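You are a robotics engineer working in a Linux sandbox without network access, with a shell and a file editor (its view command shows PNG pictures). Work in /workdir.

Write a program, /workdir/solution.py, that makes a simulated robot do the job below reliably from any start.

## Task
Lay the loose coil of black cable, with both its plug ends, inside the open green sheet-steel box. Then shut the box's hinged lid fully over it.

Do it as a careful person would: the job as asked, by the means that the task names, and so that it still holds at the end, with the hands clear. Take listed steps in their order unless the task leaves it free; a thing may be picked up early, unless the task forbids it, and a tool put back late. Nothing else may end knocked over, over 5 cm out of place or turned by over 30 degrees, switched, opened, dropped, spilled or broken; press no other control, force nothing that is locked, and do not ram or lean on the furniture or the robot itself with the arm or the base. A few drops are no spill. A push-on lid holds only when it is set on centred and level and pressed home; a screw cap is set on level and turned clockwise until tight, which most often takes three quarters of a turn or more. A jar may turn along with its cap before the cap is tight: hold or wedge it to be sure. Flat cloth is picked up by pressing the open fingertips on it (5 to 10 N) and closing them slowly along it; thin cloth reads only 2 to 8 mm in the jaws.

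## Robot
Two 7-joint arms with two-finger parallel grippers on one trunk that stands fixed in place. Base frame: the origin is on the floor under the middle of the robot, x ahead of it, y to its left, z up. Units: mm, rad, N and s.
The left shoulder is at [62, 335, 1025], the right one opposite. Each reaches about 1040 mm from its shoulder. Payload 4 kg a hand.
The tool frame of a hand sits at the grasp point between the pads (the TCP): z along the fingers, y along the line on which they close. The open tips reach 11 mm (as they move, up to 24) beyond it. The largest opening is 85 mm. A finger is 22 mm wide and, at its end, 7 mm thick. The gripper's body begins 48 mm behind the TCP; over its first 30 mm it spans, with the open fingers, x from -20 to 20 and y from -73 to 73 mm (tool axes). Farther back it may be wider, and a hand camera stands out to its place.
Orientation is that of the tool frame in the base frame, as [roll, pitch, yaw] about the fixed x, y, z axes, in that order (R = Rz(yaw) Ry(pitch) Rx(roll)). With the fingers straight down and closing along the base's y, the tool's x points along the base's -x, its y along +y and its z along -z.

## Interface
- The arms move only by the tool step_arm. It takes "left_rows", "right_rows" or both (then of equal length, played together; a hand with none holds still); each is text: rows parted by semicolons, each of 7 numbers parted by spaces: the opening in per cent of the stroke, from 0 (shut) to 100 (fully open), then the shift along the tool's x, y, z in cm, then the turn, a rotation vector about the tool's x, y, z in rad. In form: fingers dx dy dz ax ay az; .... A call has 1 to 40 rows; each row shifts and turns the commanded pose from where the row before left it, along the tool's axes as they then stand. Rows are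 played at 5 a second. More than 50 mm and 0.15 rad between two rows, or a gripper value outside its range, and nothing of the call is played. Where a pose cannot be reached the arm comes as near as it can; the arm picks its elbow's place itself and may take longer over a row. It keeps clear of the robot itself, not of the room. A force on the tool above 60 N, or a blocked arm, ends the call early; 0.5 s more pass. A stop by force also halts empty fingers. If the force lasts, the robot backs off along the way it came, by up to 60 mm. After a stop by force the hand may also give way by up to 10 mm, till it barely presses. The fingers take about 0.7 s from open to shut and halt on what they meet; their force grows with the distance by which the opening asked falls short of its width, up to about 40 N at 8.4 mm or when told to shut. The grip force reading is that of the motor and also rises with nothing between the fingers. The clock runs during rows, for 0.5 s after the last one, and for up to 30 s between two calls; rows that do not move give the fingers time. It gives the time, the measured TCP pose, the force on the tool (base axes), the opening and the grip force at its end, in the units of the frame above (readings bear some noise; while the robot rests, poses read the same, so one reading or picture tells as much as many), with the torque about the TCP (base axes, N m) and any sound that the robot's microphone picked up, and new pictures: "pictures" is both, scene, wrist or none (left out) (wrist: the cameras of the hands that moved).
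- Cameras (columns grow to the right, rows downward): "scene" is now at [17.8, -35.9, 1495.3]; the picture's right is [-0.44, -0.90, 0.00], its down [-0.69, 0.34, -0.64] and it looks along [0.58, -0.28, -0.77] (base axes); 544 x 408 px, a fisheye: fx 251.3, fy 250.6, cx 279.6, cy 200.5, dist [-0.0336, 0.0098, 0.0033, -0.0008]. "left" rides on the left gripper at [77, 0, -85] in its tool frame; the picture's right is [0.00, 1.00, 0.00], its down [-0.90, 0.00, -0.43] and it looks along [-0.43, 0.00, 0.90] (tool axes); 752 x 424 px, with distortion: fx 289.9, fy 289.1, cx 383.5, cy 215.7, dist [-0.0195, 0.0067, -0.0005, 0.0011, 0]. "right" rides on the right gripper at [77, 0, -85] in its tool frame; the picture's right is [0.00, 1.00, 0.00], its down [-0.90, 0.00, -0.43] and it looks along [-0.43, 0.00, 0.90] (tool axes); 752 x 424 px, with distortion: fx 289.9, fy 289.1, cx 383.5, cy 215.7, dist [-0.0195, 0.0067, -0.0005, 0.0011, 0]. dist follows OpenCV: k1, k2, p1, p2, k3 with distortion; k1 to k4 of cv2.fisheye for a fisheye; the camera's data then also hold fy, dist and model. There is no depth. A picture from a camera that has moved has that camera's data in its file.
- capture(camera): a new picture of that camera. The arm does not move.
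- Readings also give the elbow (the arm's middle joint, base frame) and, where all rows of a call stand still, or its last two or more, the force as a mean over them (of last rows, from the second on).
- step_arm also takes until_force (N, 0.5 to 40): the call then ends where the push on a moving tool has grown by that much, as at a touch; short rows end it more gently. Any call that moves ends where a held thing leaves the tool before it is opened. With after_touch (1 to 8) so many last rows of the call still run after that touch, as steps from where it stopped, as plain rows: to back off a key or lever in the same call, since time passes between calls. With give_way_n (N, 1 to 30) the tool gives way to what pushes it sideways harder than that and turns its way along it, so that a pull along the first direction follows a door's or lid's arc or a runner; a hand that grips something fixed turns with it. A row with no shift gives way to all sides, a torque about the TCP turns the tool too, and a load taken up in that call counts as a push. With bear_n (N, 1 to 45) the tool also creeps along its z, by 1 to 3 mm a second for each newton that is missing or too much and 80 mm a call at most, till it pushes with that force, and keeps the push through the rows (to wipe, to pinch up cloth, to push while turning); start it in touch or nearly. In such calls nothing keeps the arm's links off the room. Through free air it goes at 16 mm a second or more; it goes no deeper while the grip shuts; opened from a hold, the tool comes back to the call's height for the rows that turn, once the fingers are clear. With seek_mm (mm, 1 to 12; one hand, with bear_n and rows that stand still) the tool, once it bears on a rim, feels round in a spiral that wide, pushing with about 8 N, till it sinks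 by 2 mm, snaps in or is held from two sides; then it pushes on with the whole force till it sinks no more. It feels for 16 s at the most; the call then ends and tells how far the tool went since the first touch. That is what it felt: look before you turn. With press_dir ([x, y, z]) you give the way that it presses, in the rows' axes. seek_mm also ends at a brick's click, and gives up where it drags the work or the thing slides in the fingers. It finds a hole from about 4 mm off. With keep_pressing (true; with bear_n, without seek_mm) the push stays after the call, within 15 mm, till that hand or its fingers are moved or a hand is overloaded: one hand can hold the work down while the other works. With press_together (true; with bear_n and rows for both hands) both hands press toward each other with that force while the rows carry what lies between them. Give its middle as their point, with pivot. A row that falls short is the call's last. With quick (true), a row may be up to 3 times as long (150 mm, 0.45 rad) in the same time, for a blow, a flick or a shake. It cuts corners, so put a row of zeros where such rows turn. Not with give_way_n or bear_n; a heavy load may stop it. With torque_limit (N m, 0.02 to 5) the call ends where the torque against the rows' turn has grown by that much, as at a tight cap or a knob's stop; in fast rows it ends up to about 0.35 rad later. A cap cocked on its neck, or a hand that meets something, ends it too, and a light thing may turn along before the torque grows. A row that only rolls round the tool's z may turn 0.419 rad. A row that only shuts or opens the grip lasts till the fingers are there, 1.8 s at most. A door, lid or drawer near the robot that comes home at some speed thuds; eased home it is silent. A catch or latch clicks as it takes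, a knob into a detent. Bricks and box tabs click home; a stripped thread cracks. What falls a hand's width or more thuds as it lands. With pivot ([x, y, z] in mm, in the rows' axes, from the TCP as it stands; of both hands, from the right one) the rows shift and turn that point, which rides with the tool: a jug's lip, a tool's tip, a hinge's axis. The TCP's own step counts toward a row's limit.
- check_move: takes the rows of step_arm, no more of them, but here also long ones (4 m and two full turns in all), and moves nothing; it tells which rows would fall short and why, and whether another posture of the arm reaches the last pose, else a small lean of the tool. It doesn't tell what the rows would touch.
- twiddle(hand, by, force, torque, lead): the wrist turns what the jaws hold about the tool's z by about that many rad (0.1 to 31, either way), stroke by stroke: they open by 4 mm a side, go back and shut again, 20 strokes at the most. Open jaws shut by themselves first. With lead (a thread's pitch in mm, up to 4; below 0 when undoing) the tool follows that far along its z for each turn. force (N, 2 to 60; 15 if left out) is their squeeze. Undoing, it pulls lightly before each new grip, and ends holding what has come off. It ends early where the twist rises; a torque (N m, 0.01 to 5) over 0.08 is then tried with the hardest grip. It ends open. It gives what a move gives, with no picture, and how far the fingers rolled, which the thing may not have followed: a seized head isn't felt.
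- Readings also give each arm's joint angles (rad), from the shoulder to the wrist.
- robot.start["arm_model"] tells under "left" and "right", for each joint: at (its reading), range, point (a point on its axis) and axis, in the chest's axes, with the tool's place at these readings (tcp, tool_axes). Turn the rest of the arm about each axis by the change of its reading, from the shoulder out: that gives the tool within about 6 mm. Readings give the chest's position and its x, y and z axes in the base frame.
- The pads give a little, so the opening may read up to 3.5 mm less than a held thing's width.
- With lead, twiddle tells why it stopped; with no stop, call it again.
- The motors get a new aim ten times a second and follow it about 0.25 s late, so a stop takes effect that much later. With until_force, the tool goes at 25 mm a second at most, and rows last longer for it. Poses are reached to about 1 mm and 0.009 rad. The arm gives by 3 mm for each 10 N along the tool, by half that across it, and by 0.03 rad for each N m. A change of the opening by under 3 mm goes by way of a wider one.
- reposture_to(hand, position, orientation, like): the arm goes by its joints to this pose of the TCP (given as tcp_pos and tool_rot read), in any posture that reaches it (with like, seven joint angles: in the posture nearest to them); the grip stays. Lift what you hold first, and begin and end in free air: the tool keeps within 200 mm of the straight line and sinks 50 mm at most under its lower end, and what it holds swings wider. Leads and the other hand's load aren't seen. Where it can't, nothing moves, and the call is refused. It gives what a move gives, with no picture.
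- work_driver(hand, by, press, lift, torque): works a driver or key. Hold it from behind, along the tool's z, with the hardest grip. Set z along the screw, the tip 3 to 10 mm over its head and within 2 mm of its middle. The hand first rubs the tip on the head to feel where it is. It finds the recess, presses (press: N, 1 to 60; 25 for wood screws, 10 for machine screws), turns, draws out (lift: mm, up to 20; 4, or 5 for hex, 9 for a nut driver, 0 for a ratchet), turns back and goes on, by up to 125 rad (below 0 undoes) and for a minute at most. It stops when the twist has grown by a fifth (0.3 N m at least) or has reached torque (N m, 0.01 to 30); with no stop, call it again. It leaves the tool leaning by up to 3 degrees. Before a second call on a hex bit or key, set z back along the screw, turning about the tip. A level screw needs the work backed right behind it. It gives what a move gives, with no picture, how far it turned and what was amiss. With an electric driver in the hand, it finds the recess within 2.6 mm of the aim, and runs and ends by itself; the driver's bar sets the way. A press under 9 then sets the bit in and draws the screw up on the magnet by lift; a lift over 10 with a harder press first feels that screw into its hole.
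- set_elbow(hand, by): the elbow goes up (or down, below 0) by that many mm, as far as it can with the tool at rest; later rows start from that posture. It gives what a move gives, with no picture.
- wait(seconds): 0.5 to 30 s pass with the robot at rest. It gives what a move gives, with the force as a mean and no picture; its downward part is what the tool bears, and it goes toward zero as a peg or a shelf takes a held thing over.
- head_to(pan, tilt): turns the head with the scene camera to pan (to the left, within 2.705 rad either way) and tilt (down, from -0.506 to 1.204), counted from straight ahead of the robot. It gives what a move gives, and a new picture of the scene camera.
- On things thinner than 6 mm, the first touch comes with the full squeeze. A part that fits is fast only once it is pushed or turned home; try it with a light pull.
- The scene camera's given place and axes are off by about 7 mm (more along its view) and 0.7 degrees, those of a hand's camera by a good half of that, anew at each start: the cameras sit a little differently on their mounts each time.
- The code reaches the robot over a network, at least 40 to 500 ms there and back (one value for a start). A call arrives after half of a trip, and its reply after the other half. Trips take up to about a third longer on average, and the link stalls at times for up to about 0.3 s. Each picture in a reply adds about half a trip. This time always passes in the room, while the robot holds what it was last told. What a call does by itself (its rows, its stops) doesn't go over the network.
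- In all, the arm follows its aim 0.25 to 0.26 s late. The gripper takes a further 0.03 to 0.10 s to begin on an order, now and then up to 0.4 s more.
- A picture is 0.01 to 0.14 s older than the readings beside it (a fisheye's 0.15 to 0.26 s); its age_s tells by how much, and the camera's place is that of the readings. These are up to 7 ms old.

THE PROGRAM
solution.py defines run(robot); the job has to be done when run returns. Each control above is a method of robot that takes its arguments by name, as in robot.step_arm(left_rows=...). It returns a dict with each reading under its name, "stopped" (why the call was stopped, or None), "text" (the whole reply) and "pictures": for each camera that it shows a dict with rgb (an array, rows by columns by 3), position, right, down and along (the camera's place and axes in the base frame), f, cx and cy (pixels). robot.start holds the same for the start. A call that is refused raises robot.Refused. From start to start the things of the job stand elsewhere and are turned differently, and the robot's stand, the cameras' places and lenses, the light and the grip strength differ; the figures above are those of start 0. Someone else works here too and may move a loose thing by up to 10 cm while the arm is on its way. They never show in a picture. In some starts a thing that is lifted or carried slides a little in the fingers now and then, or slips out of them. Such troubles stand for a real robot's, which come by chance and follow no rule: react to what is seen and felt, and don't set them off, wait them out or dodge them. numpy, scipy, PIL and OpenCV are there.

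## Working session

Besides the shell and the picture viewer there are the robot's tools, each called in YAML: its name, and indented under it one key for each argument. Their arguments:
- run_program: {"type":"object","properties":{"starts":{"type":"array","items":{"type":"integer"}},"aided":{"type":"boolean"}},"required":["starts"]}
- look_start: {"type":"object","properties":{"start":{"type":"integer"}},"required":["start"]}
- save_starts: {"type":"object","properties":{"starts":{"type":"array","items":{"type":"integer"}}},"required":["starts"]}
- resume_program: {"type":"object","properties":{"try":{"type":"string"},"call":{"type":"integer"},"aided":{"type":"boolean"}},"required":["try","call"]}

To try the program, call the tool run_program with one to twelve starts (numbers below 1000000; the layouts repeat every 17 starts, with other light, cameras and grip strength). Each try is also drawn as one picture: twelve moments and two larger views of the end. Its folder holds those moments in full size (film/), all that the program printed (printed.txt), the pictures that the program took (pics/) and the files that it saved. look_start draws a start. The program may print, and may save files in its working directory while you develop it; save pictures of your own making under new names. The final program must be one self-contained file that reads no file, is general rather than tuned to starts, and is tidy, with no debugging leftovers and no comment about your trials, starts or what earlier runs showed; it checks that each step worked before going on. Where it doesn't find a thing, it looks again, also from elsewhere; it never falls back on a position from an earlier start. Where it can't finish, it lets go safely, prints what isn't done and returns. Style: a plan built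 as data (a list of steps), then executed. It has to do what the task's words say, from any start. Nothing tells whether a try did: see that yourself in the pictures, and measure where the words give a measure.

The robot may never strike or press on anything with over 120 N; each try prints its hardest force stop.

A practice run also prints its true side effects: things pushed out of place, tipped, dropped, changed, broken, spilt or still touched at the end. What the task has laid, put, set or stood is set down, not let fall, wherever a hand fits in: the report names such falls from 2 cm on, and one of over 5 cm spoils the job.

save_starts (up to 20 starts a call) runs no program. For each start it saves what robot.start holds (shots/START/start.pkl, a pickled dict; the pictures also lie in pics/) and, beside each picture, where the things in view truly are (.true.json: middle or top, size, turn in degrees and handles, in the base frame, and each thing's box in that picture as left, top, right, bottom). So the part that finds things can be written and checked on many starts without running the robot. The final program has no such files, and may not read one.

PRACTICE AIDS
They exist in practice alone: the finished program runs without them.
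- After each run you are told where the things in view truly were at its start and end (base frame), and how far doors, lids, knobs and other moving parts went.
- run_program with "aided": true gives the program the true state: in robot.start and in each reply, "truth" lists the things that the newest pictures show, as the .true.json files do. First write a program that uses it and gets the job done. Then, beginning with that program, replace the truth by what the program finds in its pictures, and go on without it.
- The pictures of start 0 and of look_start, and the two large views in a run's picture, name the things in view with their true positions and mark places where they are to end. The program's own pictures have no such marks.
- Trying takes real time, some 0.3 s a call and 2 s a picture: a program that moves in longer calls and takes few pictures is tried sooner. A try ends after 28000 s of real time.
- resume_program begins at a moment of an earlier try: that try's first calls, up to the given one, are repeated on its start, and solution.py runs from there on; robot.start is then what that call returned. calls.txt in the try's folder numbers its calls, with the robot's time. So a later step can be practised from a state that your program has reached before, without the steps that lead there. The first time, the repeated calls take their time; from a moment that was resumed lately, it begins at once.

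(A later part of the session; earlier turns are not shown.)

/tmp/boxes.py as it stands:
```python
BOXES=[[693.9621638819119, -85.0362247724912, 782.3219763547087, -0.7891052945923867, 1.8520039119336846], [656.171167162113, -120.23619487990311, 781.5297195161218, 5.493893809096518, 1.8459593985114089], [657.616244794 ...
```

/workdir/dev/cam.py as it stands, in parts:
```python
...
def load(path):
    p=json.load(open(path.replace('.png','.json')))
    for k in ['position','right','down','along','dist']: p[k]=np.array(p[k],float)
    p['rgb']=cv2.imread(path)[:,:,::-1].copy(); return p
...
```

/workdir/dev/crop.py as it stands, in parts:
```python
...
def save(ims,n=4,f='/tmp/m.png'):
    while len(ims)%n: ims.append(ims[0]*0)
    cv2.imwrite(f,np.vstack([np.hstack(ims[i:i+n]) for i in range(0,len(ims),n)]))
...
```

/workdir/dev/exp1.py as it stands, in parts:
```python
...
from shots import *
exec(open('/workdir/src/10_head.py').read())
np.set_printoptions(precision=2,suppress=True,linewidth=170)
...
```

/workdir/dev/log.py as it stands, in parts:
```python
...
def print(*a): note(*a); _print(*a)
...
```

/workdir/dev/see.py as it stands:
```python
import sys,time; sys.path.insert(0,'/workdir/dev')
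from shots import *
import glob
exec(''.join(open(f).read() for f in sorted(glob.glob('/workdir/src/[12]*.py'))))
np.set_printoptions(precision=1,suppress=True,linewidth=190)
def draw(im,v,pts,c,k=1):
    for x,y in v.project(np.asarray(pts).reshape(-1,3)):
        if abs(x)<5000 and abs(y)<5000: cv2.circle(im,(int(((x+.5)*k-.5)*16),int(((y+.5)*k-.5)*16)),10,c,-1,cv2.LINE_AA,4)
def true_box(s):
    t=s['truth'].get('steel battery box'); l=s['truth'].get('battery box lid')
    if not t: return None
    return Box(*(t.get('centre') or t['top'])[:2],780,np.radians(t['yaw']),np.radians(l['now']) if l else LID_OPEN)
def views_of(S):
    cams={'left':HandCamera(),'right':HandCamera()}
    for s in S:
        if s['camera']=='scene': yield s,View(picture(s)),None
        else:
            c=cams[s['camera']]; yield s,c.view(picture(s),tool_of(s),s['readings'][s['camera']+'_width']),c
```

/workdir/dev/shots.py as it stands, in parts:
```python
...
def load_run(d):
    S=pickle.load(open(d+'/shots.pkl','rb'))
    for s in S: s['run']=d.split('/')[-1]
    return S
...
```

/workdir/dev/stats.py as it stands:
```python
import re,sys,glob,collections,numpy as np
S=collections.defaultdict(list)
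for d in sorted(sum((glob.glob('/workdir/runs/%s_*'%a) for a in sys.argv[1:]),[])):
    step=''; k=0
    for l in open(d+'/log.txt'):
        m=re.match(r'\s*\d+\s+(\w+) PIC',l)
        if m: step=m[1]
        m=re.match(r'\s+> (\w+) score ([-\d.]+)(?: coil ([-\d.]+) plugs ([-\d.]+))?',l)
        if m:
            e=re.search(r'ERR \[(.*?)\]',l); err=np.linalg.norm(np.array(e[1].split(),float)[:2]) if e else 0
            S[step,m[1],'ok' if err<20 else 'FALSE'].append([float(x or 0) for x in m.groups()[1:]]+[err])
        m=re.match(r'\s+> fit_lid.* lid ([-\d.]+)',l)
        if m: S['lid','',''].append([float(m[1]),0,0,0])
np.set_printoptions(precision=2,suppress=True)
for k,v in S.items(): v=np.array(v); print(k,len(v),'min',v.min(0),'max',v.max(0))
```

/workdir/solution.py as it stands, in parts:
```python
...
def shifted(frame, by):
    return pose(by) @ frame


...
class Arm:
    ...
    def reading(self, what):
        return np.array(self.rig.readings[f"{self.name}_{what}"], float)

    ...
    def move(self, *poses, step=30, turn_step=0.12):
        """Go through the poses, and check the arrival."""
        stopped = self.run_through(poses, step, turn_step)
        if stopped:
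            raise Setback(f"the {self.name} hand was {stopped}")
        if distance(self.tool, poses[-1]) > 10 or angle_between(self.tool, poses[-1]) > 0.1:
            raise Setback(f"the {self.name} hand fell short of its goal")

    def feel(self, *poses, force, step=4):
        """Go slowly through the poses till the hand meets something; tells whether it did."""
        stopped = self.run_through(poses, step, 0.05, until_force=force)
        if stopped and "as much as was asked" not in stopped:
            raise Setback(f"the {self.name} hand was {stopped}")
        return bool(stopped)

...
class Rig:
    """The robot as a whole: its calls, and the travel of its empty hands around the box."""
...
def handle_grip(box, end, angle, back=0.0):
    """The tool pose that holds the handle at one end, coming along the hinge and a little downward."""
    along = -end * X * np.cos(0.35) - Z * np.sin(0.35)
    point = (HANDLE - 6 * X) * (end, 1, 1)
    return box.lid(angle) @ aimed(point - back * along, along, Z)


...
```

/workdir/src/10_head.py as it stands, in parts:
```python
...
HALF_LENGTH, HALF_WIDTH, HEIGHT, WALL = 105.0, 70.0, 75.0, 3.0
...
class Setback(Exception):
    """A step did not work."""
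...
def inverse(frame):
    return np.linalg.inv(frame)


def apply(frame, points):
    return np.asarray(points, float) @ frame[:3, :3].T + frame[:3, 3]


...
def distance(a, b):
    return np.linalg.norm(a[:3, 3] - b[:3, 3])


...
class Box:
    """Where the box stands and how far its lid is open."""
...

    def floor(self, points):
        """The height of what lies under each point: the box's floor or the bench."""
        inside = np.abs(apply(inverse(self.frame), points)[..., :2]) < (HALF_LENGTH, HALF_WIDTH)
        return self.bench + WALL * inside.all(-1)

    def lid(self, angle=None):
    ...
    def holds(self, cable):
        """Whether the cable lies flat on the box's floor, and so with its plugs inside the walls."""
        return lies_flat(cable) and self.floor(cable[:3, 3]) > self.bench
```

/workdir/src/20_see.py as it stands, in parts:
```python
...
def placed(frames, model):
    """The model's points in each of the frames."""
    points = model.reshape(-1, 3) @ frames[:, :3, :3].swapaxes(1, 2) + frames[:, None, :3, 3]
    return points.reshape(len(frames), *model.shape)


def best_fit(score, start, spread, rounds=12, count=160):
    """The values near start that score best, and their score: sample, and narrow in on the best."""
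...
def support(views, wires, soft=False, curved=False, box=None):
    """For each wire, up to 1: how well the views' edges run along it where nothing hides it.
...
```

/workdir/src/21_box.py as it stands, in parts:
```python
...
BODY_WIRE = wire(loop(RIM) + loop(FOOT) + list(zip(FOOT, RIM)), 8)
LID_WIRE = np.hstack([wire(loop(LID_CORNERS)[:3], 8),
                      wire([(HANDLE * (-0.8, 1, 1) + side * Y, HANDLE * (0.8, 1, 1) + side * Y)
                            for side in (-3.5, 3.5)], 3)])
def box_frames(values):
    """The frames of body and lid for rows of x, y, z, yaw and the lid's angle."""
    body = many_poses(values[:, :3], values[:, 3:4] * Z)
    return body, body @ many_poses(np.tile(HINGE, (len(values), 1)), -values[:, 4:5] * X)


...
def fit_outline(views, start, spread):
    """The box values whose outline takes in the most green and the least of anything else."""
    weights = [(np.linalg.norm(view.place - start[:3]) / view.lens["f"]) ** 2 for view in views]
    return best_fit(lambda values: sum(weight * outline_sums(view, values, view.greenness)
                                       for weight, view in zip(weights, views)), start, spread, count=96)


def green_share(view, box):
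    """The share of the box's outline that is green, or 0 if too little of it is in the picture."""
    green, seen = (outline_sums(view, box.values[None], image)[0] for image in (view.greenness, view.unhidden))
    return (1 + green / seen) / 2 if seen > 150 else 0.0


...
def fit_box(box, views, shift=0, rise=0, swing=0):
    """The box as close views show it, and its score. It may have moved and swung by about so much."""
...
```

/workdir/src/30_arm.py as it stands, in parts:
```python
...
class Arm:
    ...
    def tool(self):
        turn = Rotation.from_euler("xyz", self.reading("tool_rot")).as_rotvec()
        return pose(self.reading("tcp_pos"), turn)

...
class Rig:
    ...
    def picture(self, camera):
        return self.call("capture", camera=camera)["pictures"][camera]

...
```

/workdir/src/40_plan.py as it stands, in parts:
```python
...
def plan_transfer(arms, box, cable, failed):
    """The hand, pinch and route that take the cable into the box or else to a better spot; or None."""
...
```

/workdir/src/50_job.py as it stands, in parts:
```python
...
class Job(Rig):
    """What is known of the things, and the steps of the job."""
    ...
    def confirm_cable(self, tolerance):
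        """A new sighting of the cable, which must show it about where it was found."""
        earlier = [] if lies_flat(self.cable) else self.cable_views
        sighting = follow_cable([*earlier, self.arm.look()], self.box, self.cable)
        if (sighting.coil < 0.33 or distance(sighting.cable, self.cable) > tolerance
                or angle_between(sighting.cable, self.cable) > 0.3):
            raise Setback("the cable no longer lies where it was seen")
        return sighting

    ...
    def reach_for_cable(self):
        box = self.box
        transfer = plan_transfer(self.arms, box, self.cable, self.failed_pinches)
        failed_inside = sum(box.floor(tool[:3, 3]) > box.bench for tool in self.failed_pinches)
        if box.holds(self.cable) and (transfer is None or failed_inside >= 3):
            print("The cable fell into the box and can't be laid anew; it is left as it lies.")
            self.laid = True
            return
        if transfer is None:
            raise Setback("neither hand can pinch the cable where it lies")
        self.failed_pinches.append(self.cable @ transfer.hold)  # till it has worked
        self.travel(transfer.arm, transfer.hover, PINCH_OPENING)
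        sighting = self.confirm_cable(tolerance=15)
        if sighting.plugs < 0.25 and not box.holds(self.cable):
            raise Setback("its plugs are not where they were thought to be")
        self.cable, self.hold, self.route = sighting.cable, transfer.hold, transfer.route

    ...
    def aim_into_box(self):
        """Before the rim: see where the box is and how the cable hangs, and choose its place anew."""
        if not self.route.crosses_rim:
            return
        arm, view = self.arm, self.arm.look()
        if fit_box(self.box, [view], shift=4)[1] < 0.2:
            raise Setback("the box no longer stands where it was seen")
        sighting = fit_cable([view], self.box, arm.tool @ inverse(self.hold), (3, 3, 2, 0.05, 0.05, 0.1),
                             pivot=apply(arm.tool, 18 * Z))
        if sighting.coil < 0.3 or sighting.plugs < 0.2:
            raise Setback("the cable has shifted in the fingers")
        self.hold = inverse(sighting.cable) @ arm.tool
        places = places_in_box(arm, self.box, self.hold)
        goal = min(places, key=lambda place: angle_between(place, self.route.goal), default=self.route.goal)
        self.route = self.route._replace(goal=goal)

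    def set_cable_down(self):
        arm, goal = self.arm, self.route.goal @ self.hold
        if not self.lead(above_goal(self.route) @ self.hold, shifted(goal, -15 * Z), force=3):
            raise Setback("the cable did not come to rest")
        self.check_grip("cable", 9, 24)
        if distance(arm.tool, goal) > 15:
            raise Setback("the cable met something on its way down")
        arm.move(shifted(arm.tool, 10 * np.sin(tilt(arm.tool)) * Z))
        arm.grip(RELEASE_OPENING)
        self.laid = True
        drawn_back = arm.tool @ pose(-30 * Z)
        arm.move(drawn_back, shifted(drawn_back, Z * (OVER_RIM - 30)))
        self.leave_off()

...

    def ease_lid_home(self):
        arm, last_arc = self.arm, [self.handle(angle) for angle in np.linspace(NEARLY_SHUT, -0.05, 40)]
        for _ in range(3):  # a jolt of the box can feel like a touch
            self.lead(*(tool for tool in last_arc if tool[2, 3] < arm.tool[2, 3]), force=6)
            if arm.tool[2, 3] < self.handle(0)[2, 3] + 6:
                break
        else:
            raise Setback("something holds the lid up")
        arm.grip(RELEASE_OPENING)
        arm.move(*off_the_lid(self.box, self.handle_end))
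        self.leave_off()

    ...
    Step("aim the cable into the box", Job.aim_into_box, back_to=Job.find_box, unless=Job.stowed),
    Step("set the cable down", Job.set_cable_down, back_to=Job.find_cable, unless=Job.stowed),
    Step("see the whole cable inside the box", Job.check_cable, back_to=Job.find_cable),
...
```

```bash
cd /workdir && cat dev/crop.py | head -40; cat > dev/tbrink.py <<'E'
import sys,glob; sys.path.insert(0,'/workdir/dev')
from crop import *
for d in sorted(sum((glob.glob('/workdir/runs/%s_*'%a) for a in sys.argv[1:]),[])):
  for s,v,c in views_of(load_run(d)):
    if s['step']=='aim_into_box':
        box=Box(*s['box']); t=s['truth']['steel battery box']; T=np.array((t.get('centre') or t['top'])[:2])
        def score(values):
            body, lid = box_frames(values)
            return support([v], np.concatenate([placed(body, BODY_WIRE), placed(lid, LID_WIRE)], 2), soft)
        spread=np.array([4,4,0,4/200,0]); o=[]
        for values in (box.values, fit_outline([v], box.values, spread)[0]):
            for soft, share in ((True, 1), (False, 0.4)):
                values, fit = best_fit(score, values, spread * share, rounds=8)
            o.append('%.2f moved %4.1f err %4.1f'%(fit,np.linalg.norm(values[:2]-box.values[:2]),np.linalg.norm(values[:2]-T)))
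        print(d[-11:],s['n'],'prior err %4.1f'%np.linalg.norm(box.values[:2]-T),o)
E
OMP_NUM_THREADS=1 python dev/tbrink.py 012 013 015 016 017
```

```text
import sys; sys.path.insert(0,'/workdir/dev')
from see import *
def crop(s,v,at,half=70,k=3,gamma=0.6,over=None):
    im=picture(s)['rgb'][...,::-1].copy(); im=np.clip((im/255.)**gamma*280,0,255).astype(np.uint8)
    im=cv2.resize(im,None,fx=k,fy=k,interpolation=cv2.INTER_CUBIC)
    for pts,c in over or []: draw(im,v,pts,c,k)
    x,y=v.project(at); h=half*k; im=cv2.copyMakeBorder(im,h,h,h,h,0); x=int(np.clip(x,0,752)*k); y=int(np.clip(y,0,424)*k)
    o=im[y:y+2*h,x:x+2*h].copy(); cv2.putText(o,'%s %d'%(s['run'],s['n']),(3,14),0,0.5,(0,255,255)); return o
def save(ims,n=4,f='/tmp/m.png'):
    while len(ims)%n: ims.append(ims[0]*0)
    cv2.imwrite(f,np.vstack([np.hstack(ims[i:i+n]) for i in range(0,len(ims),n)]))
if __name__=='__main__':
    ims=[]
    for a in sys.argv[1:]:
        r,ns=a.split(':'); ns=list(map(int,ns.split(',')))
        for s in load_run('/workdir/runs/'+r):
            if s['n'] in ns:
                v=View(picture(s)); t=s['truth'].get('coiled cable'); ims.append(crop(s,v,np.array(t['centre'])))
    save(ims)
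/012_start2 30 prior err  3.3 ['0.25 moved  3.7 err  6.5', '0.26 moved  3.8 err  6.6']
/012_start3 19 prior err  2.7 ['0.28 moved 11.1 err 13.6', '0.28 moved  6.9 err  9.4']
/012_start4 18 prior err  2.5 ['0.26 moved 12.4 err 14.9', '0.26 moved 12.4 err 14.9']
/012_start5 26 prior err  4.2 ['0.38 moved  1.9 err  2.5', '0.38 moved  2.0 err  2.5']
/012_start6 18 prior err  2.3 ['0.26 moved  5.1 err  7.1', '0.26 moved  5.0 err  7.1']
/012_start7 42 prior err  2.6 ['0.30 moved  1.6 err  4.2', '0.30 moved  1.6 err  4.2']
/012_start8 24 prior err  2.7 ['0.28 moved  6.3 err  8.7', '0.28 moved  6.3 err  8.7']
/012_start9 22 prior err  1.0 ['0.29 moved  7.7 err  6.8', '0.29 moved  7.7 err  6.8']
013_start10 47 prior err  2.1 ['0.39 moved  2.2 err  1.8', '0.39 moved  2.2 err  1.8']
013_start11 57 prior err  2.8 ['0.31 moved  2.5 err  3.1', '0.31 moved  2.5 err  3.2']
013_start12 18 prior err  0.7 ['0.31 moved  5.4 err  6.1', '0.31 moved  5.4 err  6.1']
013_start13 25 prior err  4.0 ['0.31 moved  5.5 err  9.2', '0.31 moved  5.5 err  9.2']
013_start14 27 prior err  3.0 ['0.32 moved  1.5 err  4.4', '0.32 moved  1.5 err  4.5']
013_start15 21 prior err  1.8 ['0.33 moved  4.1 err  5.8', '0.33 moved  4.1 err  5.8']
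013_start16 18 prior err  1.1 ['0.43 moved  1.1 err  0.3', '0.43 moved  1.1 err  0.3']
013_start17 28 prior err  2.6 ['0.42 moved  1.0 err  1.8', '0.42 moved  1.0 err  1.8']
013_start18 29 prior err  3.6 ['0.28 moved 17.1 err 20.3', '0.28 moved 17.1 err 20.3']
013_start19 26 prior err  1.5 ['0.28 moved  3.3 err  4.7', '0.28 moved  3.3 err  4.7']
013_start20 21 prior err  2.3 ['0.27 moved  3.4 err  4.7', '0.27 moved  3.4 err  4.7']
013_start21 20 prior err  2.7 ['0.26 moved  8.2 err  9.3', '0.26 moved  8.1 err  9.2']
015_start27 126 prior err  6.0 ['0.46 moved  3.2 err  4.3', '0.46 moved  3.2 err  4.3']
016_start19 88 prior err 28.2 ['0.38 moved 31.4 err  4.4', '0.38 moved 31.4 err  4.4']
016_start19 108 prior err 28.2 ['0.43 moved 30.4 err  3.1', '0.43 moved 30.5 err  3.1']
017_start23 69 prior err  4.1 ['0.45 moved  3.5 err  2.4', '0.45 moved  3.5 err  2.4']
```

```bash
cd /workdir && python dev/stats.py 012 013 015 016 017 018; grep -h -B1 "no longer lies" runs/01[1-8]_*/log.txt | grep follow | cut -c1-140
```

```text
('find_box', 'fit_box', 'ok') 24 min [0.53 0.   0.   0.71] max [0.6 0.  0.  6. ]
('find_cable', 'locate_cable', 'ok') 52 min [0.43 0.37 0.18 0.2 ] max [ 1.34  0.84  0.63 19.1 ]
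('reach_for_cable', 'follow_cable', 'ok') 46 min [0.72 0.47 0.38 0.1 ] max [ 1.38  0.86  0.64 10.9 ]
('pinch_cable', 'follow_cable', 'ok') 38 min [0.46 0.31 0.28 0.58] max [ 1.15  0.73  0.67 11.04]
('aim_into_box', 'fit_box', 'ok') 23 min [0.26 0.   0.   0.32] max [ 0.46  0.    0.   11.5 ]
('aim_into_box', 'fit_cable', 'ok') 24 min [0.78 0.49 0.43 0.14] max [1.19 0.74 0.64 6.13]
('check_cable', 'locate_cable', 'ok') 27 min [0.71 0.46 0.35 0.28] max [1.28 0.8  0.6  8.43]
('reach_for_handle', 'fit_box', 'ok') 54 min [0.32 0.   0.   0.85] max [0.6  0.   0.   6.26]
('check_lid', 'fit_box', 'ok') 80 min [0.35 0.   0.   0.76] max [0.7  0.   0.   5.78]
('pinch_cable', 'follow_cable', 'FALSE') 7 min [ 0.12  0.1   0.06 57.57] max [ 0.26  0.24  0.25 69.94]
('lid', '', '') 16 min [-0.3  0.   0.   0. ] max [1.5 0.  0.  0. ]
('find_cable', 'locate_cable', 'FALSE') 47 min [ 0.37  0.27  0.08 21.1 ] max [  0.78   0.64   0.39 638.14]
('aim_into_box', 'fit_box', 'FALSE') 1 min [ 0.28  0.    0.   20.33] max [ 0.28  0.    0.   20.33]
('check_cable', 'locate_cable', 'FALSE') 1 min [ 0.8   0.69  0.15 38.22] max [ 0.8   0.69  0.15 38.22]
      > follow_cable score 0.21 coil 0.20 plugs 0.05 at [510.9 172.3 782.1] yaw -95 tilt 0 ERR [ 52.9 -23.7  -4.9] -0 0.3s
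      > follow_cable score 0.12 coil 0.10 plugs 0.19 at [537.6 146.1 782.8] yaw 152 tilt 0 ERR [43.6 49.1 -4.2] -3 0.6s
      > follow_cable score 0.19 coil 0.17 plugs 0.12 at [436.1 -17.9 781.8] yaw 136 tilt 0 ERR [-15.9  63.1  -5.2] -1 0.6s
      > follow_cable score 0.20 coil 0.16 plugs 0.25 at [626.2 111.1 785.8] yaw 22 tilt 0 ERR [-48.8 -46.9  -1.2] 3 0.7s
      > follow_cable score 0.21 coil 0.17 plugs 0.20 at [418.4  53.8 783. ] yaw -45 tilt 0 ERR [-64.6  26.8  -4. ] 2 0.7s
      > follow_cable score 0.26 coil 0.24 plugs 0.06 at [488.4  96.  785.4] yaw -138 tilt 0 ERR [ -5.6 -68.   -1.6] 1 0.6s
      > follow_cable score 0.20 coil 0.19 plugs 0.08 at [525.3 175.  801.7] yaw -90 tilt 0 ERR [ 50.3 -28.   14.7] 4 0.5s
      > follow_cable score 0.12 coil 0.10 plugs 0.18 at [451.1 162.6 784.4] yaw 31 tilt 0 ERR [-69.9   1.6  -2.6] 2 0.6s
      > follow_cable score 0.77 coil 0.53 plugs 0.45 at [573.7 -79.8 835.6] yaw -75 tilt 47 ERR [-3.3  8.2  7.6] 1 2.9s
      > follow_cable score 0.46 coil 0.31 plugs 0.46 at [668.8 -58.1 788.9] yaw -41 tilt 0 ERR [ 1.8  0.9 -2.1] -1 0.7s
```

```bash
cd /workdir && cat > dev/tbrink2.py <<'E'
import sys,glob; sys.path.insert(0,'/workdir/dev')
from crop import *
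rng=np.random.default_rng(1); ims=[]
for d in sorted(sum((glob.glob('/workdir/runs/%s_*'%a) for a in sys.argv[1:]),[])):
  for s,v,c in views_of(load_run(d)):
    if s['step']=='aim_into_box':
        t=s['truth']['steel battery box']; T=np.array((t.get('centre') or t['top'])[:2]); o=[]
        for off in (0,20,35,60,100):
            a=rng.uniform(0,6.3); b=s['box'].copy(); b[:2]+=off*np.array([np.cos(a),np.sin(a)]); box=Box(*b)
            g,sc=fit_box(box,[v],shift=4)
            o.append('%.2f m%3.0f e%3.0f g%.2f'%(sc,distance(g.frame,box.frame),np.linalg.norm(g.values[:2]-T),green_share(v,box)))
        print(d[-11:],' | '.join(o))
        if len(ims)<6 and d[-1] in '34801':
            im=picture(s)['rgb'][...,::-1].copy(); b=Box(*s['box'])
            draw(im,v,np.vstack([apply(b.frame,BODY_WIRE[0]),apply(b.lid(),LID_WIRE[0])]),(0,255,255),1); ims.append(im)
save(ims,2)
E
OMP_NUM_THREADS=1 python dev/tbrink2.py 012 013
```

```text
/012_start2 0.26 m  4 e  7 g0.83 | 0.25 m 18 e  7 g0.83 | 0.26 m 32 e  7 g0.75 | 0.25 m 57 e  7 g0.83 | 0.20 m117 e 21 g0.57
/012_start3 0.28 m 11 e 14 g0.85 | 0.28 m 16 e  9 g0.86 | 0.28 m 42 e  9 g0.70 | 0.29 m 66 e 10 g0.62 | 0.29 m 93 e 11 g0.81
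/012_start4 0.26 m 12 e 15 g0.85 | 0.26 m 26 e  9 g0.75 | 0.26 m 38 e  9 g0.71 | 0.26 m 61 e 15 g0.74 | 0.18 m 79 e 26 g0.59
/012_start5 0.38 m  2 e  2 g0.82 | 0.38 m 14 e  9 g0.81 | 0.38 m 33 e  2 g0.70 | 0.38 m 59 e  2 g0.68 | 0.38 m 95 e  9 g0.49
/012_start6 0.26 m  5 e  7 g0.83 | 0.26 m 23 e  7 g0.75 | 0.24 m 35 e  6 g0.64 | 0.26 m 55 e  7 g0.81 | 0.25 m 98 e  4 g0.81
/012_start7 0.30 m  2 e  4 g0.85 | 0.30 m 22 e  4 g0.73 | 0.30 m 35 e  4 g0.72 | 0.30 m 59 e  4 g0.72 | 0.30 m 99 e  4 g0.80
/012_start8 0.28 m  6 e  9 g0.87 | 0.29 m  8 e 17 g0.85 | 0.28 m 40 e  9 g0.71 | 0.28 m 59 e  9 g0.71 | 0.17 m 79 e 23 g0.55
/012_start9 0.29 m  8 e  7 g0.85 | 0.29 m 13 e  7 g0.85 | 0.29 m 42 e  7 g0.67 | 0.20 m 71 e 17 g0.55 | 0.19 m 87 e 26 g0.77
013_start10 0.39 m  2 e  2 g0.80 | 0.39 m 22 e  2 g0.79 | 0.39 m 34 e  2 g0.59 | 0.39 m 59 e  2 g0.64 | 0.38 m100 e  9 g0.73
013_start11 0.31 m  2 e  3 g0.72 | 0.31 m 18 e  3 g0.62 | 0.31 m 30 e  2 g0.64 | 0.31 m 63 e  3 g0.60 | 0.31 m100 e  3 g0.67
013_start12 0.31 m  5 e  6 g0.85 | 0.31 m 19 e  6 g0.81 | 0.31 m 34 e  6 g0.73 | 0.31 m 58 e  6 g0.74 | 0.31 m 98 e  6 g0.60
013_start13 0.31 m  6 e  9 g0.73 | 0.31 m 20 e  9 g0.71 | 0.31 m 34 e  9 g0.71 | 0.31 m 58 e  9 g0.71 | 0.15 m 82 e 45 g0.41
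013_start14 0.32 m  2 e  4 g0.86 | 0.32 m 19 e  4 g0.85 | 0.32 m 35 e  4 g0.71 | 0.32 m 60 e  4 g0.68 | 0.32 m 99 e  4 g0.79
013_start15 0.33 m  4 e  6 g0.87 | 0.33 m 19 e  6 g0.80 | 0.33 m 38 e  6 g0.72 | 0.33 m 59 e  6 g0.77 | 0.33 m 96 e  6 g0.87
013_start16 0.43 m  1 e  0 g0.78 | 0.43 m 19 e  0 g0.66 | 0.43 m 36 e  0 g0.78 | 0.43 m 59 e  1 g0.51 | 0.27 m116 e 41 g0.54
013_start17 0.42 m  1 e  2 g0.78 | 0.42 m 19 e  2 g0.67 | 0.29 m 16 e 45 g0.76 | 0.29 m 21 e 45 g0.71 | 0.29 m 54 e 45 g0.79
013_start18 0.28 m 17 e 20 g0.82 | 0.28 m 28 e 20 g0.76 | 0.28 m 39 e 20 g0.77 | 0.22 m 62 e  6 g0.66 | 0.28 m108 e 20 g0.77
013_start19 0.28 m  3 e  5 g0.87 | 0.28 m 18 e  5 g0.87 | 0.28 m 34 e  5 g0.78 | 0.28 m 63 e  5 g0.65 | 0.17 m 74 e 26 g0.59
013_start20 0.27 m  3 e  5 g0.88 | 0.27 m 17 e  5 g0.82 | 0.27 m 37 e  5 g0.72 | 0.26 m 57 e  5 g0.87 | 0.27 m 99 e  5 g0.63
013_start21 0.26 m  8 e  9 g0.79 | 0.26 m 24 e  9 g0.77 | 0.27 m 32 e  9 g0.65 | 0.27 m 67 e  9 g0.60 | 0.13 m135 e 47 g0.61
```

View /tmp/m.png

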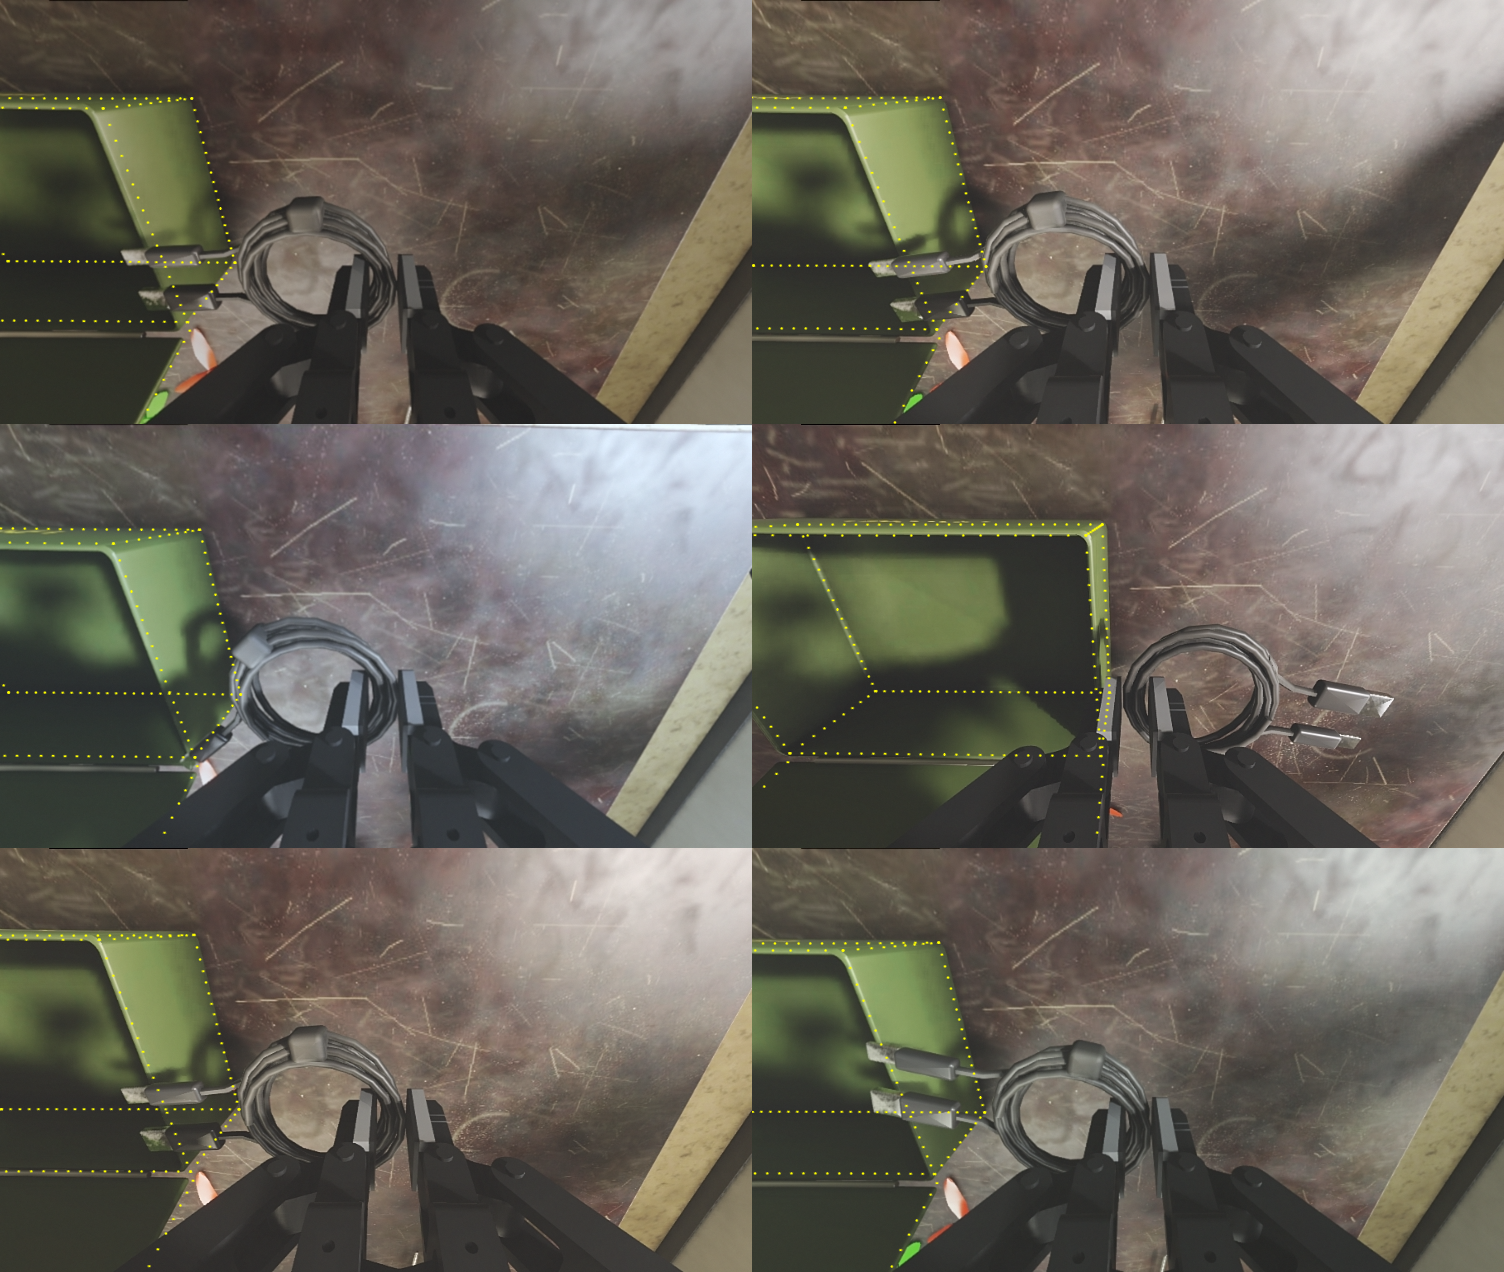

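```bash
cd /workdir && cat > dev/tbrink3.py <<'E'
import sys,glob; sys.path.insert(0,'/workdir/dev')
from crop import *
rng=np.random.default_rng(1); ims=[]
for d in sorted(sum((glob.glob('/workdir/runs/%s_*'%a) for a in sys.argv[1:]),[])):
  for s,v,c in views_of(load_run(d)):
    if s['step']=='aim_into_box':
        t=s['truth']['steel battery box']; T=np.array((t.get('centre') or t['top'])[:2]); o=[]
        for off in (0,20,35,60,100):
            a=rng.uniform(0,6.3); b=s['box'].copy(); b[:2]+=off*np.array([np.cos(a),np.sin(a)]); box=Box(*b)
            g=Box(*fit_outline([v],box.values,(15,15,0,0,0))[0])
            o.append('m%3.0f e%3.0f g%.2f'%(distance(g.frame,box.frame),np.linalg.norm(g.values[:2]-T),green_share(v,g)))
        print(d[-11:],' | '.join(o))
E
OMP_NUM_THREADS=1 python dev/tbrink3.py 011 012 013 015 016 017
```

```text
/011_start0 m  4 e  6 g0.88 | m 16 e  6 g0.88 | m 35 e  6 g0.88 | m 56 e  6 g0.88 | m104 e  6 g0.88
/011_start1 m  5 e  5 g0.84 | m 15 e  4 g0.84 | m 40 e  5 g0.84 | m 60 e  5 g0.84 | m 99 e  5 g0.84
/012_start2 m  4 e  7 g0.84 | m 21 e  7 g0.84 | m 39 e  7 g0.84 | m 56 e  7 g0.84 | m104 e  7 g0.84
/012_start3 m  6 e  7 g0.88 | m 21 e  7 g0.88 | m 40 e  7 g0.88 | m 63 e  7 g0.88 | m104 e  7 g0.88
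/012_start4 m  3 e  6 g0.87 | m 22 e  6 g0.87 | m 38 e  6 g0.87 | m 57 e  6 g0.87 | m 97 e  6 g0.87
/012_start5 m  3 e  3 g0.82 | m 18 e  3 g0.82 | m 36 e  3 g0.82 | m 63 e  3 g0.82 | m 72 e 45 g0.83
/012_start6 m  4 e  4 g0.85 | m 22 e  5 g0.85 | m 34 e  5 g0.85 | m 56 e  4 g0.85 | m 99 e  5 g0.85
/012_start7 m  2 e  5 g0.86 | m 18 e  5 g0.86 | m 37 e  5 g0.86 | m 62 e  5 g0.86 | m 98 e  5 g0.86
/012_start8 m  4 e  6 g0.89 | m 17 e  6 g0.89 | m 38 e  7 g0.89 | m 61 e  6 g0.89 | m 97 e  7 g0.89
/012_start9 m  4 e  4 g0.88 | m 24 e  4 g0.88 | m 33 e  4 g0.88 | m 60 e  4 g0.88 | m 96 e  4 g0.88
013_start10 m  1 e  2 g0.80 | m 19 e  2 g0.80 | m 36 e  2 g0.80 | m 32 e 35 g0.80 | m101 e  2 g0.80
013_start11 m  4 e  1 g0.74 | m 16 e  1 g0.74 | m 31 e  1 g0.74 | m 56 e  2 g0.74 | m103 e  1 g0.74
013_start12 m  4 e  5 g0.88 | m 16 e  5 g0.88 | m 36 e  5 g0.88 | m 59 e  5 g0.88 | m 97 e  5 g0.88
013_start13 m  3 e  6 g0.74 | m 21 e  6 g0.74 | m 35 e  6 g0.74 | m 58 e  6 g0.74 | m 98 e  6 g0.74
013_start14 m  2 e  4 g0.86 | m 20 e  4 g0.86 | m 34 e  4 g0.86 | m 61 e  4 g0.86 | m 99 e  4 g0.86
013_start15 m  3 e  5 g0.89 | m 19 e  5 g0.88 | m 32 e  5 g0.89 | m 57 e  5 g0.89 | m 97 e  5 g0.88
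013_start16 m  1 e  2 g0.78 | m 21 e  2 g0.78 | m 35 e  2 g0.78 | m 60 e  2 g0.78 | m 99 e  2 g0.78
013_start17 m  3 e  2 g0.79 | m 17 e  2 g0.79 | m 37 e  2 g0.79 | m 62 e  2 g0.79 | m103 e  2 g0.79
013_start18 m  4 e  8 g0.81 | m 19 e  8 g0.81 | m 31 e  8 g0.81 | m 63 e  8 g0.81 | m 97 e  7 g0.81
013_start19 m  4 e  5 g0.89 | m 19 e  5 g0.89 | m 36 e  5 g0.89 | m 64 e  5 g0.89 | m 99 e  5 g0.89
013_start20 m  2 e  3 g0.88 | m 21 e  3 g0.88 | m 34 e  3 g0.88 | m 61 e  3 g0.88 | m100 e  3 g0.88
013_start21 m  5 e  8 g0.81 | m 24 e  8 g0.81 | m 37 e  8 g0.81 | m 56 e  8 g0.81 | m103 e  8 g0.81
015_start27 m  6 e  1 g0.66 | m 24 e  1 g0.66 | m 41 e  1 g0.66 | m 44 e 72 g0.70 | m 89 e 72 g0.70
016_start19 m 32 e  5 g0.85 | m 52 e  5 g0.85 | m 67 e  5 g0.85 | m 63 e  5 g0.85 | m130 e  5 g0.85
016_start19 m 32 e  4 g0.84 | m 13 e  5 g0.84 | m 29 e  5 g0.84 | m 93 e  5 g0.84 | m129 e  4 g0.84
017_start23 m  2 e  3 g0.82 | m 19 e  3 g0.82 | m 34 e  3 g0.82 | m 58 e  3 g0.82 | m 98 e  3 g0.82
```

```bash
cd /workdir && python - <<'E'
import re
def sub(f,a,b):
    s=open(f).read(); assert s.count(a)==1,(f,a,s.count(a)); open(f,'w').write(s.replace(a,b))
sub('src/10_head.py','''    def floor(self, points):
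        """The height of what lies under each point: the box's floor or the bench."""
        inside = np.abs(apply(inverse(self.frame), points)[..., :2]) < (HALF_LENGTH, HALF_WIDTH)
        return self.bench + WALL * inside.all(-1)
''','''    def underlies(self, points):
        """For each point: whether it is over the box's floor."""
        return (np.abs(apply(inverse(self.frame), points)[..., :2]) < (HALF_LENGTH, HALF_WIDTH)).all(-1)

    def floor(self, points):
        """The height of what lies under each point: the box's floor or the bench."""
        return self.bench + WALL * self.underlies(points)
''')
sub('src/10_head.py','self.floor(cable[:3, 3]) > self.bench','self.underlies(cable[:3, 3])')
J='src/50_job.py'
sub(J,'''        if (sighting.coil < 0.33 or distance(sighting.cable, self.cable) > tolerance
''','''        least = 0.25 if self.box.holds(self.cable) else 0.42  # it shows only dimly in the box
        if (sighting.score < least or distance(sighting.cable, self.cable) > tolerance
''')
sub(J,'''        transfer = plan_transfer(self.arms, box, self.cable, self.failed_pinches)
        failed_inside = sum(box.floor(tool[:3, 3]) > box.bench for tool in self.failed_pinches)
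        if box.holds(self.cable) and (transfer is None or failed_inside >= 3):
''','''        transfer = plan_transfer(self.arms, box, self.cable, self.failed_pinches)
        if transfer is None and self.failed_pinches:
            transfer = plan_transfer(self.arms, box, self.cable, [])
        failed_inside = sum(box.underlies(tool[:3, 3]) for tool in self.failed_pinches)
        if box.holds(self.cable) and (transfer is None or failed_inside >= 4):
''')
sub(J,'''        if fit_box(self.box, [view], shift=4)[1] < 0.2:
''','''        if distance(Box(*fit_outline([view], self.box.values, (15, 15, 0, 0, 0))[0]).frame, self.box.frame) > 14:
''')
sub(J,'''        if distance(arm.tool, goal) > 15:
            raise Setback("the cable met something on its way down")
''','''        if self.box.underlies(goal[:3, 3]) and distance(arm.tool, goal) > 15:
            raise Setback("the cable met something on its way down")
''')
sub(J,'Job.set_cable_down, back_to=Job.find_cable','Job.set_cable_down, back_to=Job.find_box')
E
for d in runs/012_* runs/013_* runs/01[5-8]_*; do echo $d $(grep -h 'ease_lid' $d/log.txt | sed 's/ q\[[^]]*\]//; s/stopped in row \([0-9]*\) ([a-z]* hand): the force on the tool changed by as much as was asked/TOUCH r\1/; s/ease_lid_home//' | head -n -1 | sed 's/ \[[^,]*, [^,]*, / z/' | cut -c10-100); done
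```

```text
runs/012_start2 5 ease_lid_down l z909.5] w7.5 F[0.6, 1.1, -4.8] 9 ease_lid_down l z887.7] w7.9 F[0.6, -1.0, -4.0] 3 ease_lid_down l z880.6] w7.9 F[-0.3, 0.7, -1.3] 2 ease_lid_down l z906.3] w8.0 F[-1.5, 1.0, -2.0] 8 ease_lid_down l z883.9] w8.0 F[-1.6, -1.1, -2.2] 5 ease_lid_down l z883.8] w8.0 F[0.3, -0.1, -0.5] TOUCH r5 3 ease_lid_down l z883.7] w32.4 F[-0.2, -0.2, 0.3]
runs/012_start3 6 ease_lid_down l z902.9] w8.3 F[0.3, -0.1, 1.3] 4 ease_lid_down l z886.6] w8.3 F[0.3, -1.2, 0.9] TOUCH r40 2 ease_lid_down l z886.1] w32.4 F[0.5, -0.3, 0.6]
runs/012_start4 3 ease_lid_down l z906.0] w8.0 F[-2.1, -0.4, 1.4] 2 ease_lid_down l z884.9] w8.0 F[-0.6, 0.3, 1.3] 6 ease_lid_down l z884.7] w8.0 F[0.9, -0.8, -1.0] TOUCH r8 5 ease_lid_down l z884.8] w31.8 F[-0.5, -0.2, -0.1]
runs/012_start5 6 ease_lid_down l z903.6] w7.8 F[-1.2, -2.4, -0.4] 6 ease_lid_down l z882.6] w7.8 F[-1.4, -1.9, -1.3] 0 ease_lid_down l z882.5] w7.8 F[0.3, 0.5, 0.4] TOUCH r7 0 ease_lid_down l z882.5] w32.3 F[-0.1, 0.6, -0.3]
runs/012_start6 0 ease_lid_down l z904.4] w7.9 F[0.4, -0.1, -1.2] 9 ease_lid_down l z884.2] w7.9 F[-0.4, -0.6, 1.3] TOUCH r40 6 ease_lid_down l z884.1] w32.4 F[0.3, -0.5, -0.3]
runs/012_start7 7 ease_lid_down l z903.0] w8.0 F[-0.6, 0.6, -0.1] 4 ease_lid_down l z884.1] w8.0 F[-2.9, 1.0, 1.4] 8 ease_lid_down l z884.0] w8.0 F[-0.4, -1.2, 0.3] TOUCH r9 6 ease_lid_down l z884.2] w32.5 F[-0.2, 0.1, 0.3]
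runs/012_start8 7 ease_lid_down l z906.3] w7.9 F[-1.7, -1.0, -0.7] 4 ease_lid_down l z885.5] w7.9 F[-0.3, -1.3, -1.3] 3 ease_lid_down l z885.4] w7.9 F[0.6, -0.7, -1.4] TOUCH r7 0 ease_lid_down l z885.5] w32.6 F[0.4, 0.1, 0.9]
runs/012_start9 5 ease_lid_down l z908.7] w7.9 F[-0.1, 0.3, -0.6] 3 ease_lid_down l z904.1] w7.9 F[-0.2, -1.7, -0.5] TOUCH r6 3 ease_lid_down l z902.9] w8.0 F[-0.7, 1.0, 0.9] 9 ease_lid_down l z885.3] w8.0 F[1.0, -0.7, 3.3] ['heard: thud'] 9 ease_lid_down l z885.2] w8.0 F[0.7, -0.2, 0.4] TOUCH r7 5 ease_lid_down l z885.1] w32.3 F[-0.5, 0.0, -0.9]
runs/013_start10 4 l z887.0] w7.7 F[1.4, 0.0, -0.2] TOUCH r32 1 l z887.0] w32.4 F[0.7, 0.5, -0.1]
runs/013_start11 7 l z887.7] w8.0 F[0.2, -0.5, -1.4] TOUCH r36 ['heard: thud'] 3 l z886.3] w32.5 F[-0.4, 0.4, -0.3]
runs/013_start12 4 l z889.8] w7.7 F[-0.1, -0.6, -0.8] TOUCH r33 ['heard: thud'] 0 l z888.3] w32.2 F[-0.4, -0.4, 0.2]
runs/013_start13 2 l z887.0] w7.8 F[1.7, -0.5, 0.4] TOUCH r34 8 l z886.6] w32.2 F[-0.1, 1.2, 0.3]
runs/013_start14 4 l z885.0] w8.2 F[0.0, -0.4, 1.2] TOUCH r37 3 l z885.2] w31.6 F[0.3, 0.3, -0.1]
runs/013_start15 4 l z884.5] w8.1 F[0.5, -0.9, -1.8] TOUCH r38 ['heard: thud'] 1 l z884.4] w32.2 F[0.8, 0.4, -0.1]
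runs/013_start16 3 l z887.5] w8.2 F[-0.5, -0.8, -0.1] TOUCH r31 2 l z887.6] w32.3 F[0.2, -0.9, 0.0]
runs/013_start17 7 l z884.2] w8.2 F[-0.8, -0.9, 1.5] TOUCH r39 7 l z884.4] w32.4 F[-0.9, 0.7, 0.4]
runs/013_start18 9 l z886.0] w8.0 F[-1.1, -1.5, -2.1] TOUCH r38 ['heard: thud'] 2 l z885.0] w32.1 F[-0.2, -0.1, -0.3]
runs/013_start19 9 l z885.5] w8.0 F[-0.6, -1.3, -0.3] TOUCH r38 ['heard: thud'] 2 l z884.2] w32.1 F[-0.8, -0.8, -0.1]
runs/013_start20 9 l z887.6] w8.1 F[-3.2, 0.0, 1.0] TOUCH r34 8 l z887.3] w32.6 F[0.0, -0.4, -0.7]
runs/013_start21 0 l z889.5] w7.9 F[0.0, -0.5, 1.3] TOUCH r30 8 l z889.7] w32.0 F[0.1, 0.2, -0.6]
runs/015_start27 9 l z885.8] w8.0 F[-2.5, 1.9, 0.2] TOUCH r39 5 l z885.4] w31.5 F[-0.4, 0.6, 0.0]
runs/016_start19 1 l z883.7] w8.2 F[1.2, 1.5, 1.1] ['heard: thud'] 7 l z883.8] w31.7 F[0.0, -0.1, 0.3]
runs/017_start23 1 l z887.3] w7.7 F[-0.7, 0.0, 1.5] TOUCH r34 1 l z887.3] w31.6 F[0.1, 0.7, -0.3]
runs/018_start20 1 l z887.4] w8.0 F[-0.4, 0.5, -0.1] TOUCH r33 7 l z886.3] w32.2 F[0.3, 0.5, 0.9]
```

```bash
cd /workdir && cat dev/lidexp.py; cat /tmp/boxes.py; python - <<'E'
import json
t=json.load(open('/workdir/shots/0/pics/000_scene.true.json'))
for x in (t if isinstance(t,list) else t['things']):
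    if 'box' in x['name'] : print(x)
E
```

```text
np.set_printoptions(precision=1,suppress=True,linewidth=200)
import pickle
def run(robot):
    st=robot.start
    key=np.array(st['left_tcp_pos'])
    B=min(BOXES,key=lambda b:np.linalg.norm(handle_grip(Box(*b),-1,b[4])[:3,3]-key)); box=Box(*B)
    class R: pass
    rig=Rig.__new__(Rig); rig.robot=robot; rig.readings=dict(st)
    arm=Arm.__new__(Arm); arm.rig=rig; arm.name='left'; arm.opening=0
    c=rig.call
    def call(control,**kw):
        r=c(control,**kw); print('  ',arm.tool[:3,3],arm.reading('wrist_force'),arm.reading('moment')*100,round(arm.width,1),(r['stopped'] or '')[:18],[l for l in r['text'].split('\n') if l.startswith('heard')]); return r
    rig.call=call
    H=lambda a,dz=0: shifted(handle_grip(box,-1,a),Z*dz)
    arm.move(*[H(a) for a in np.linspace(box.angle,0.14,35)])
    for name,dz,n,opening in (('as is',0,40,0),('slow',0,120,0),('low',-2.5,40,0),('soft',0,40,5.5),('as is',0,40,0)):
        print(name); arm.opening=opening
        arm.move(H(0.14,dz))
        arm.feel(*[H(a,dz) for a in np.linspace(0.14,-0.05,n)],force=6)
        arm.move(H(0.14,dz))
BOXES=[[693.9621638819119, -85.0362247724912, 782.3219763547087, -0.7891052945923867, 1.8520039119336846], [656.171167162113, -120.23619487990311, 781.5297195161218, 5.493893809096518, 1.8459593985114089], [657.616244794255, -121.96228148497144, 781.9076967079225, 5.491552055907705, 1.8320810634631062]]
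{'name': 'steel battery box', 'top': [693.0, -156.0, 783.0], 'size': [196.0, 126.0], 'yaw': -45.0}
{'name': 'battery box lid', 'centre': [759.0, -89.0, 927.0], 'handles': [[785.0, -63.0, 961.0]], 'moves': 'turns', 'axis': [-0.71, 0.71, 0.0], 'pivot': [744.0, -105.0, 856.0], 'now': 105.0, 'shut_open': [0.0, 105.0], 'box': [179, 126, 225, 192]}
```

```bash
cd /workdir && cat > dev/lidexp2.py <<'E'
np.set_printoptions(precision=1,suppress=True,linewidth=200)
def run(robot):
    st=robot.start
    key=np.array(st['left_tcp_pos'])
    B=min(BOXES,key=lambda b:np.linalg.norm(handle_grip(Box(*b),-1,b[4])[:3,3]-key)); box=Box(*B)
    rig=Rig(robot); arm=rig.arms[1]; arm.opening=0
    c=rig.call
    def call(control,**kw):
        r=c(control,**kw,**({'pictures':'wrist'} if control=='step_arm' else {})); T={}
        for t in r.get('truth',[]): T.setdefault(t['name'],{}).update(t)
        b=T.get('steel battery box',{}); l=T.get('battery box lid',{})
        print('  ',arm.tool[:3,3],arm.reading('wrist_force'),arm.reading('moment')*100,(r['stopped'] or '')[:10],b.get('centre'),b.get('tilt'),b.get('yaw'),l.get('pivot'),l.get('now'),[l for l in r['text'].split('\n') if l.startswith('heard')]); return r
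    rig.call=call
    H=lambda a,dz=0: shifted(handle_grip(box,-1,a),Z*dz)
    arm.move(*[H(a) for a in np.linspace(box.angle,0.14,35)],step=20,turn_step=0.1)
    A=np.linspace(0.14,-0.05,40)
    for i in range(0,40,3):
        if arm.feel(*[H(a) for a in A[i:i+3]],force=6): break
E
cat src/[1-4]*.py /tmp/boxes.py dev/lidexp2.py > solution.py
```

```text
(no output)
```

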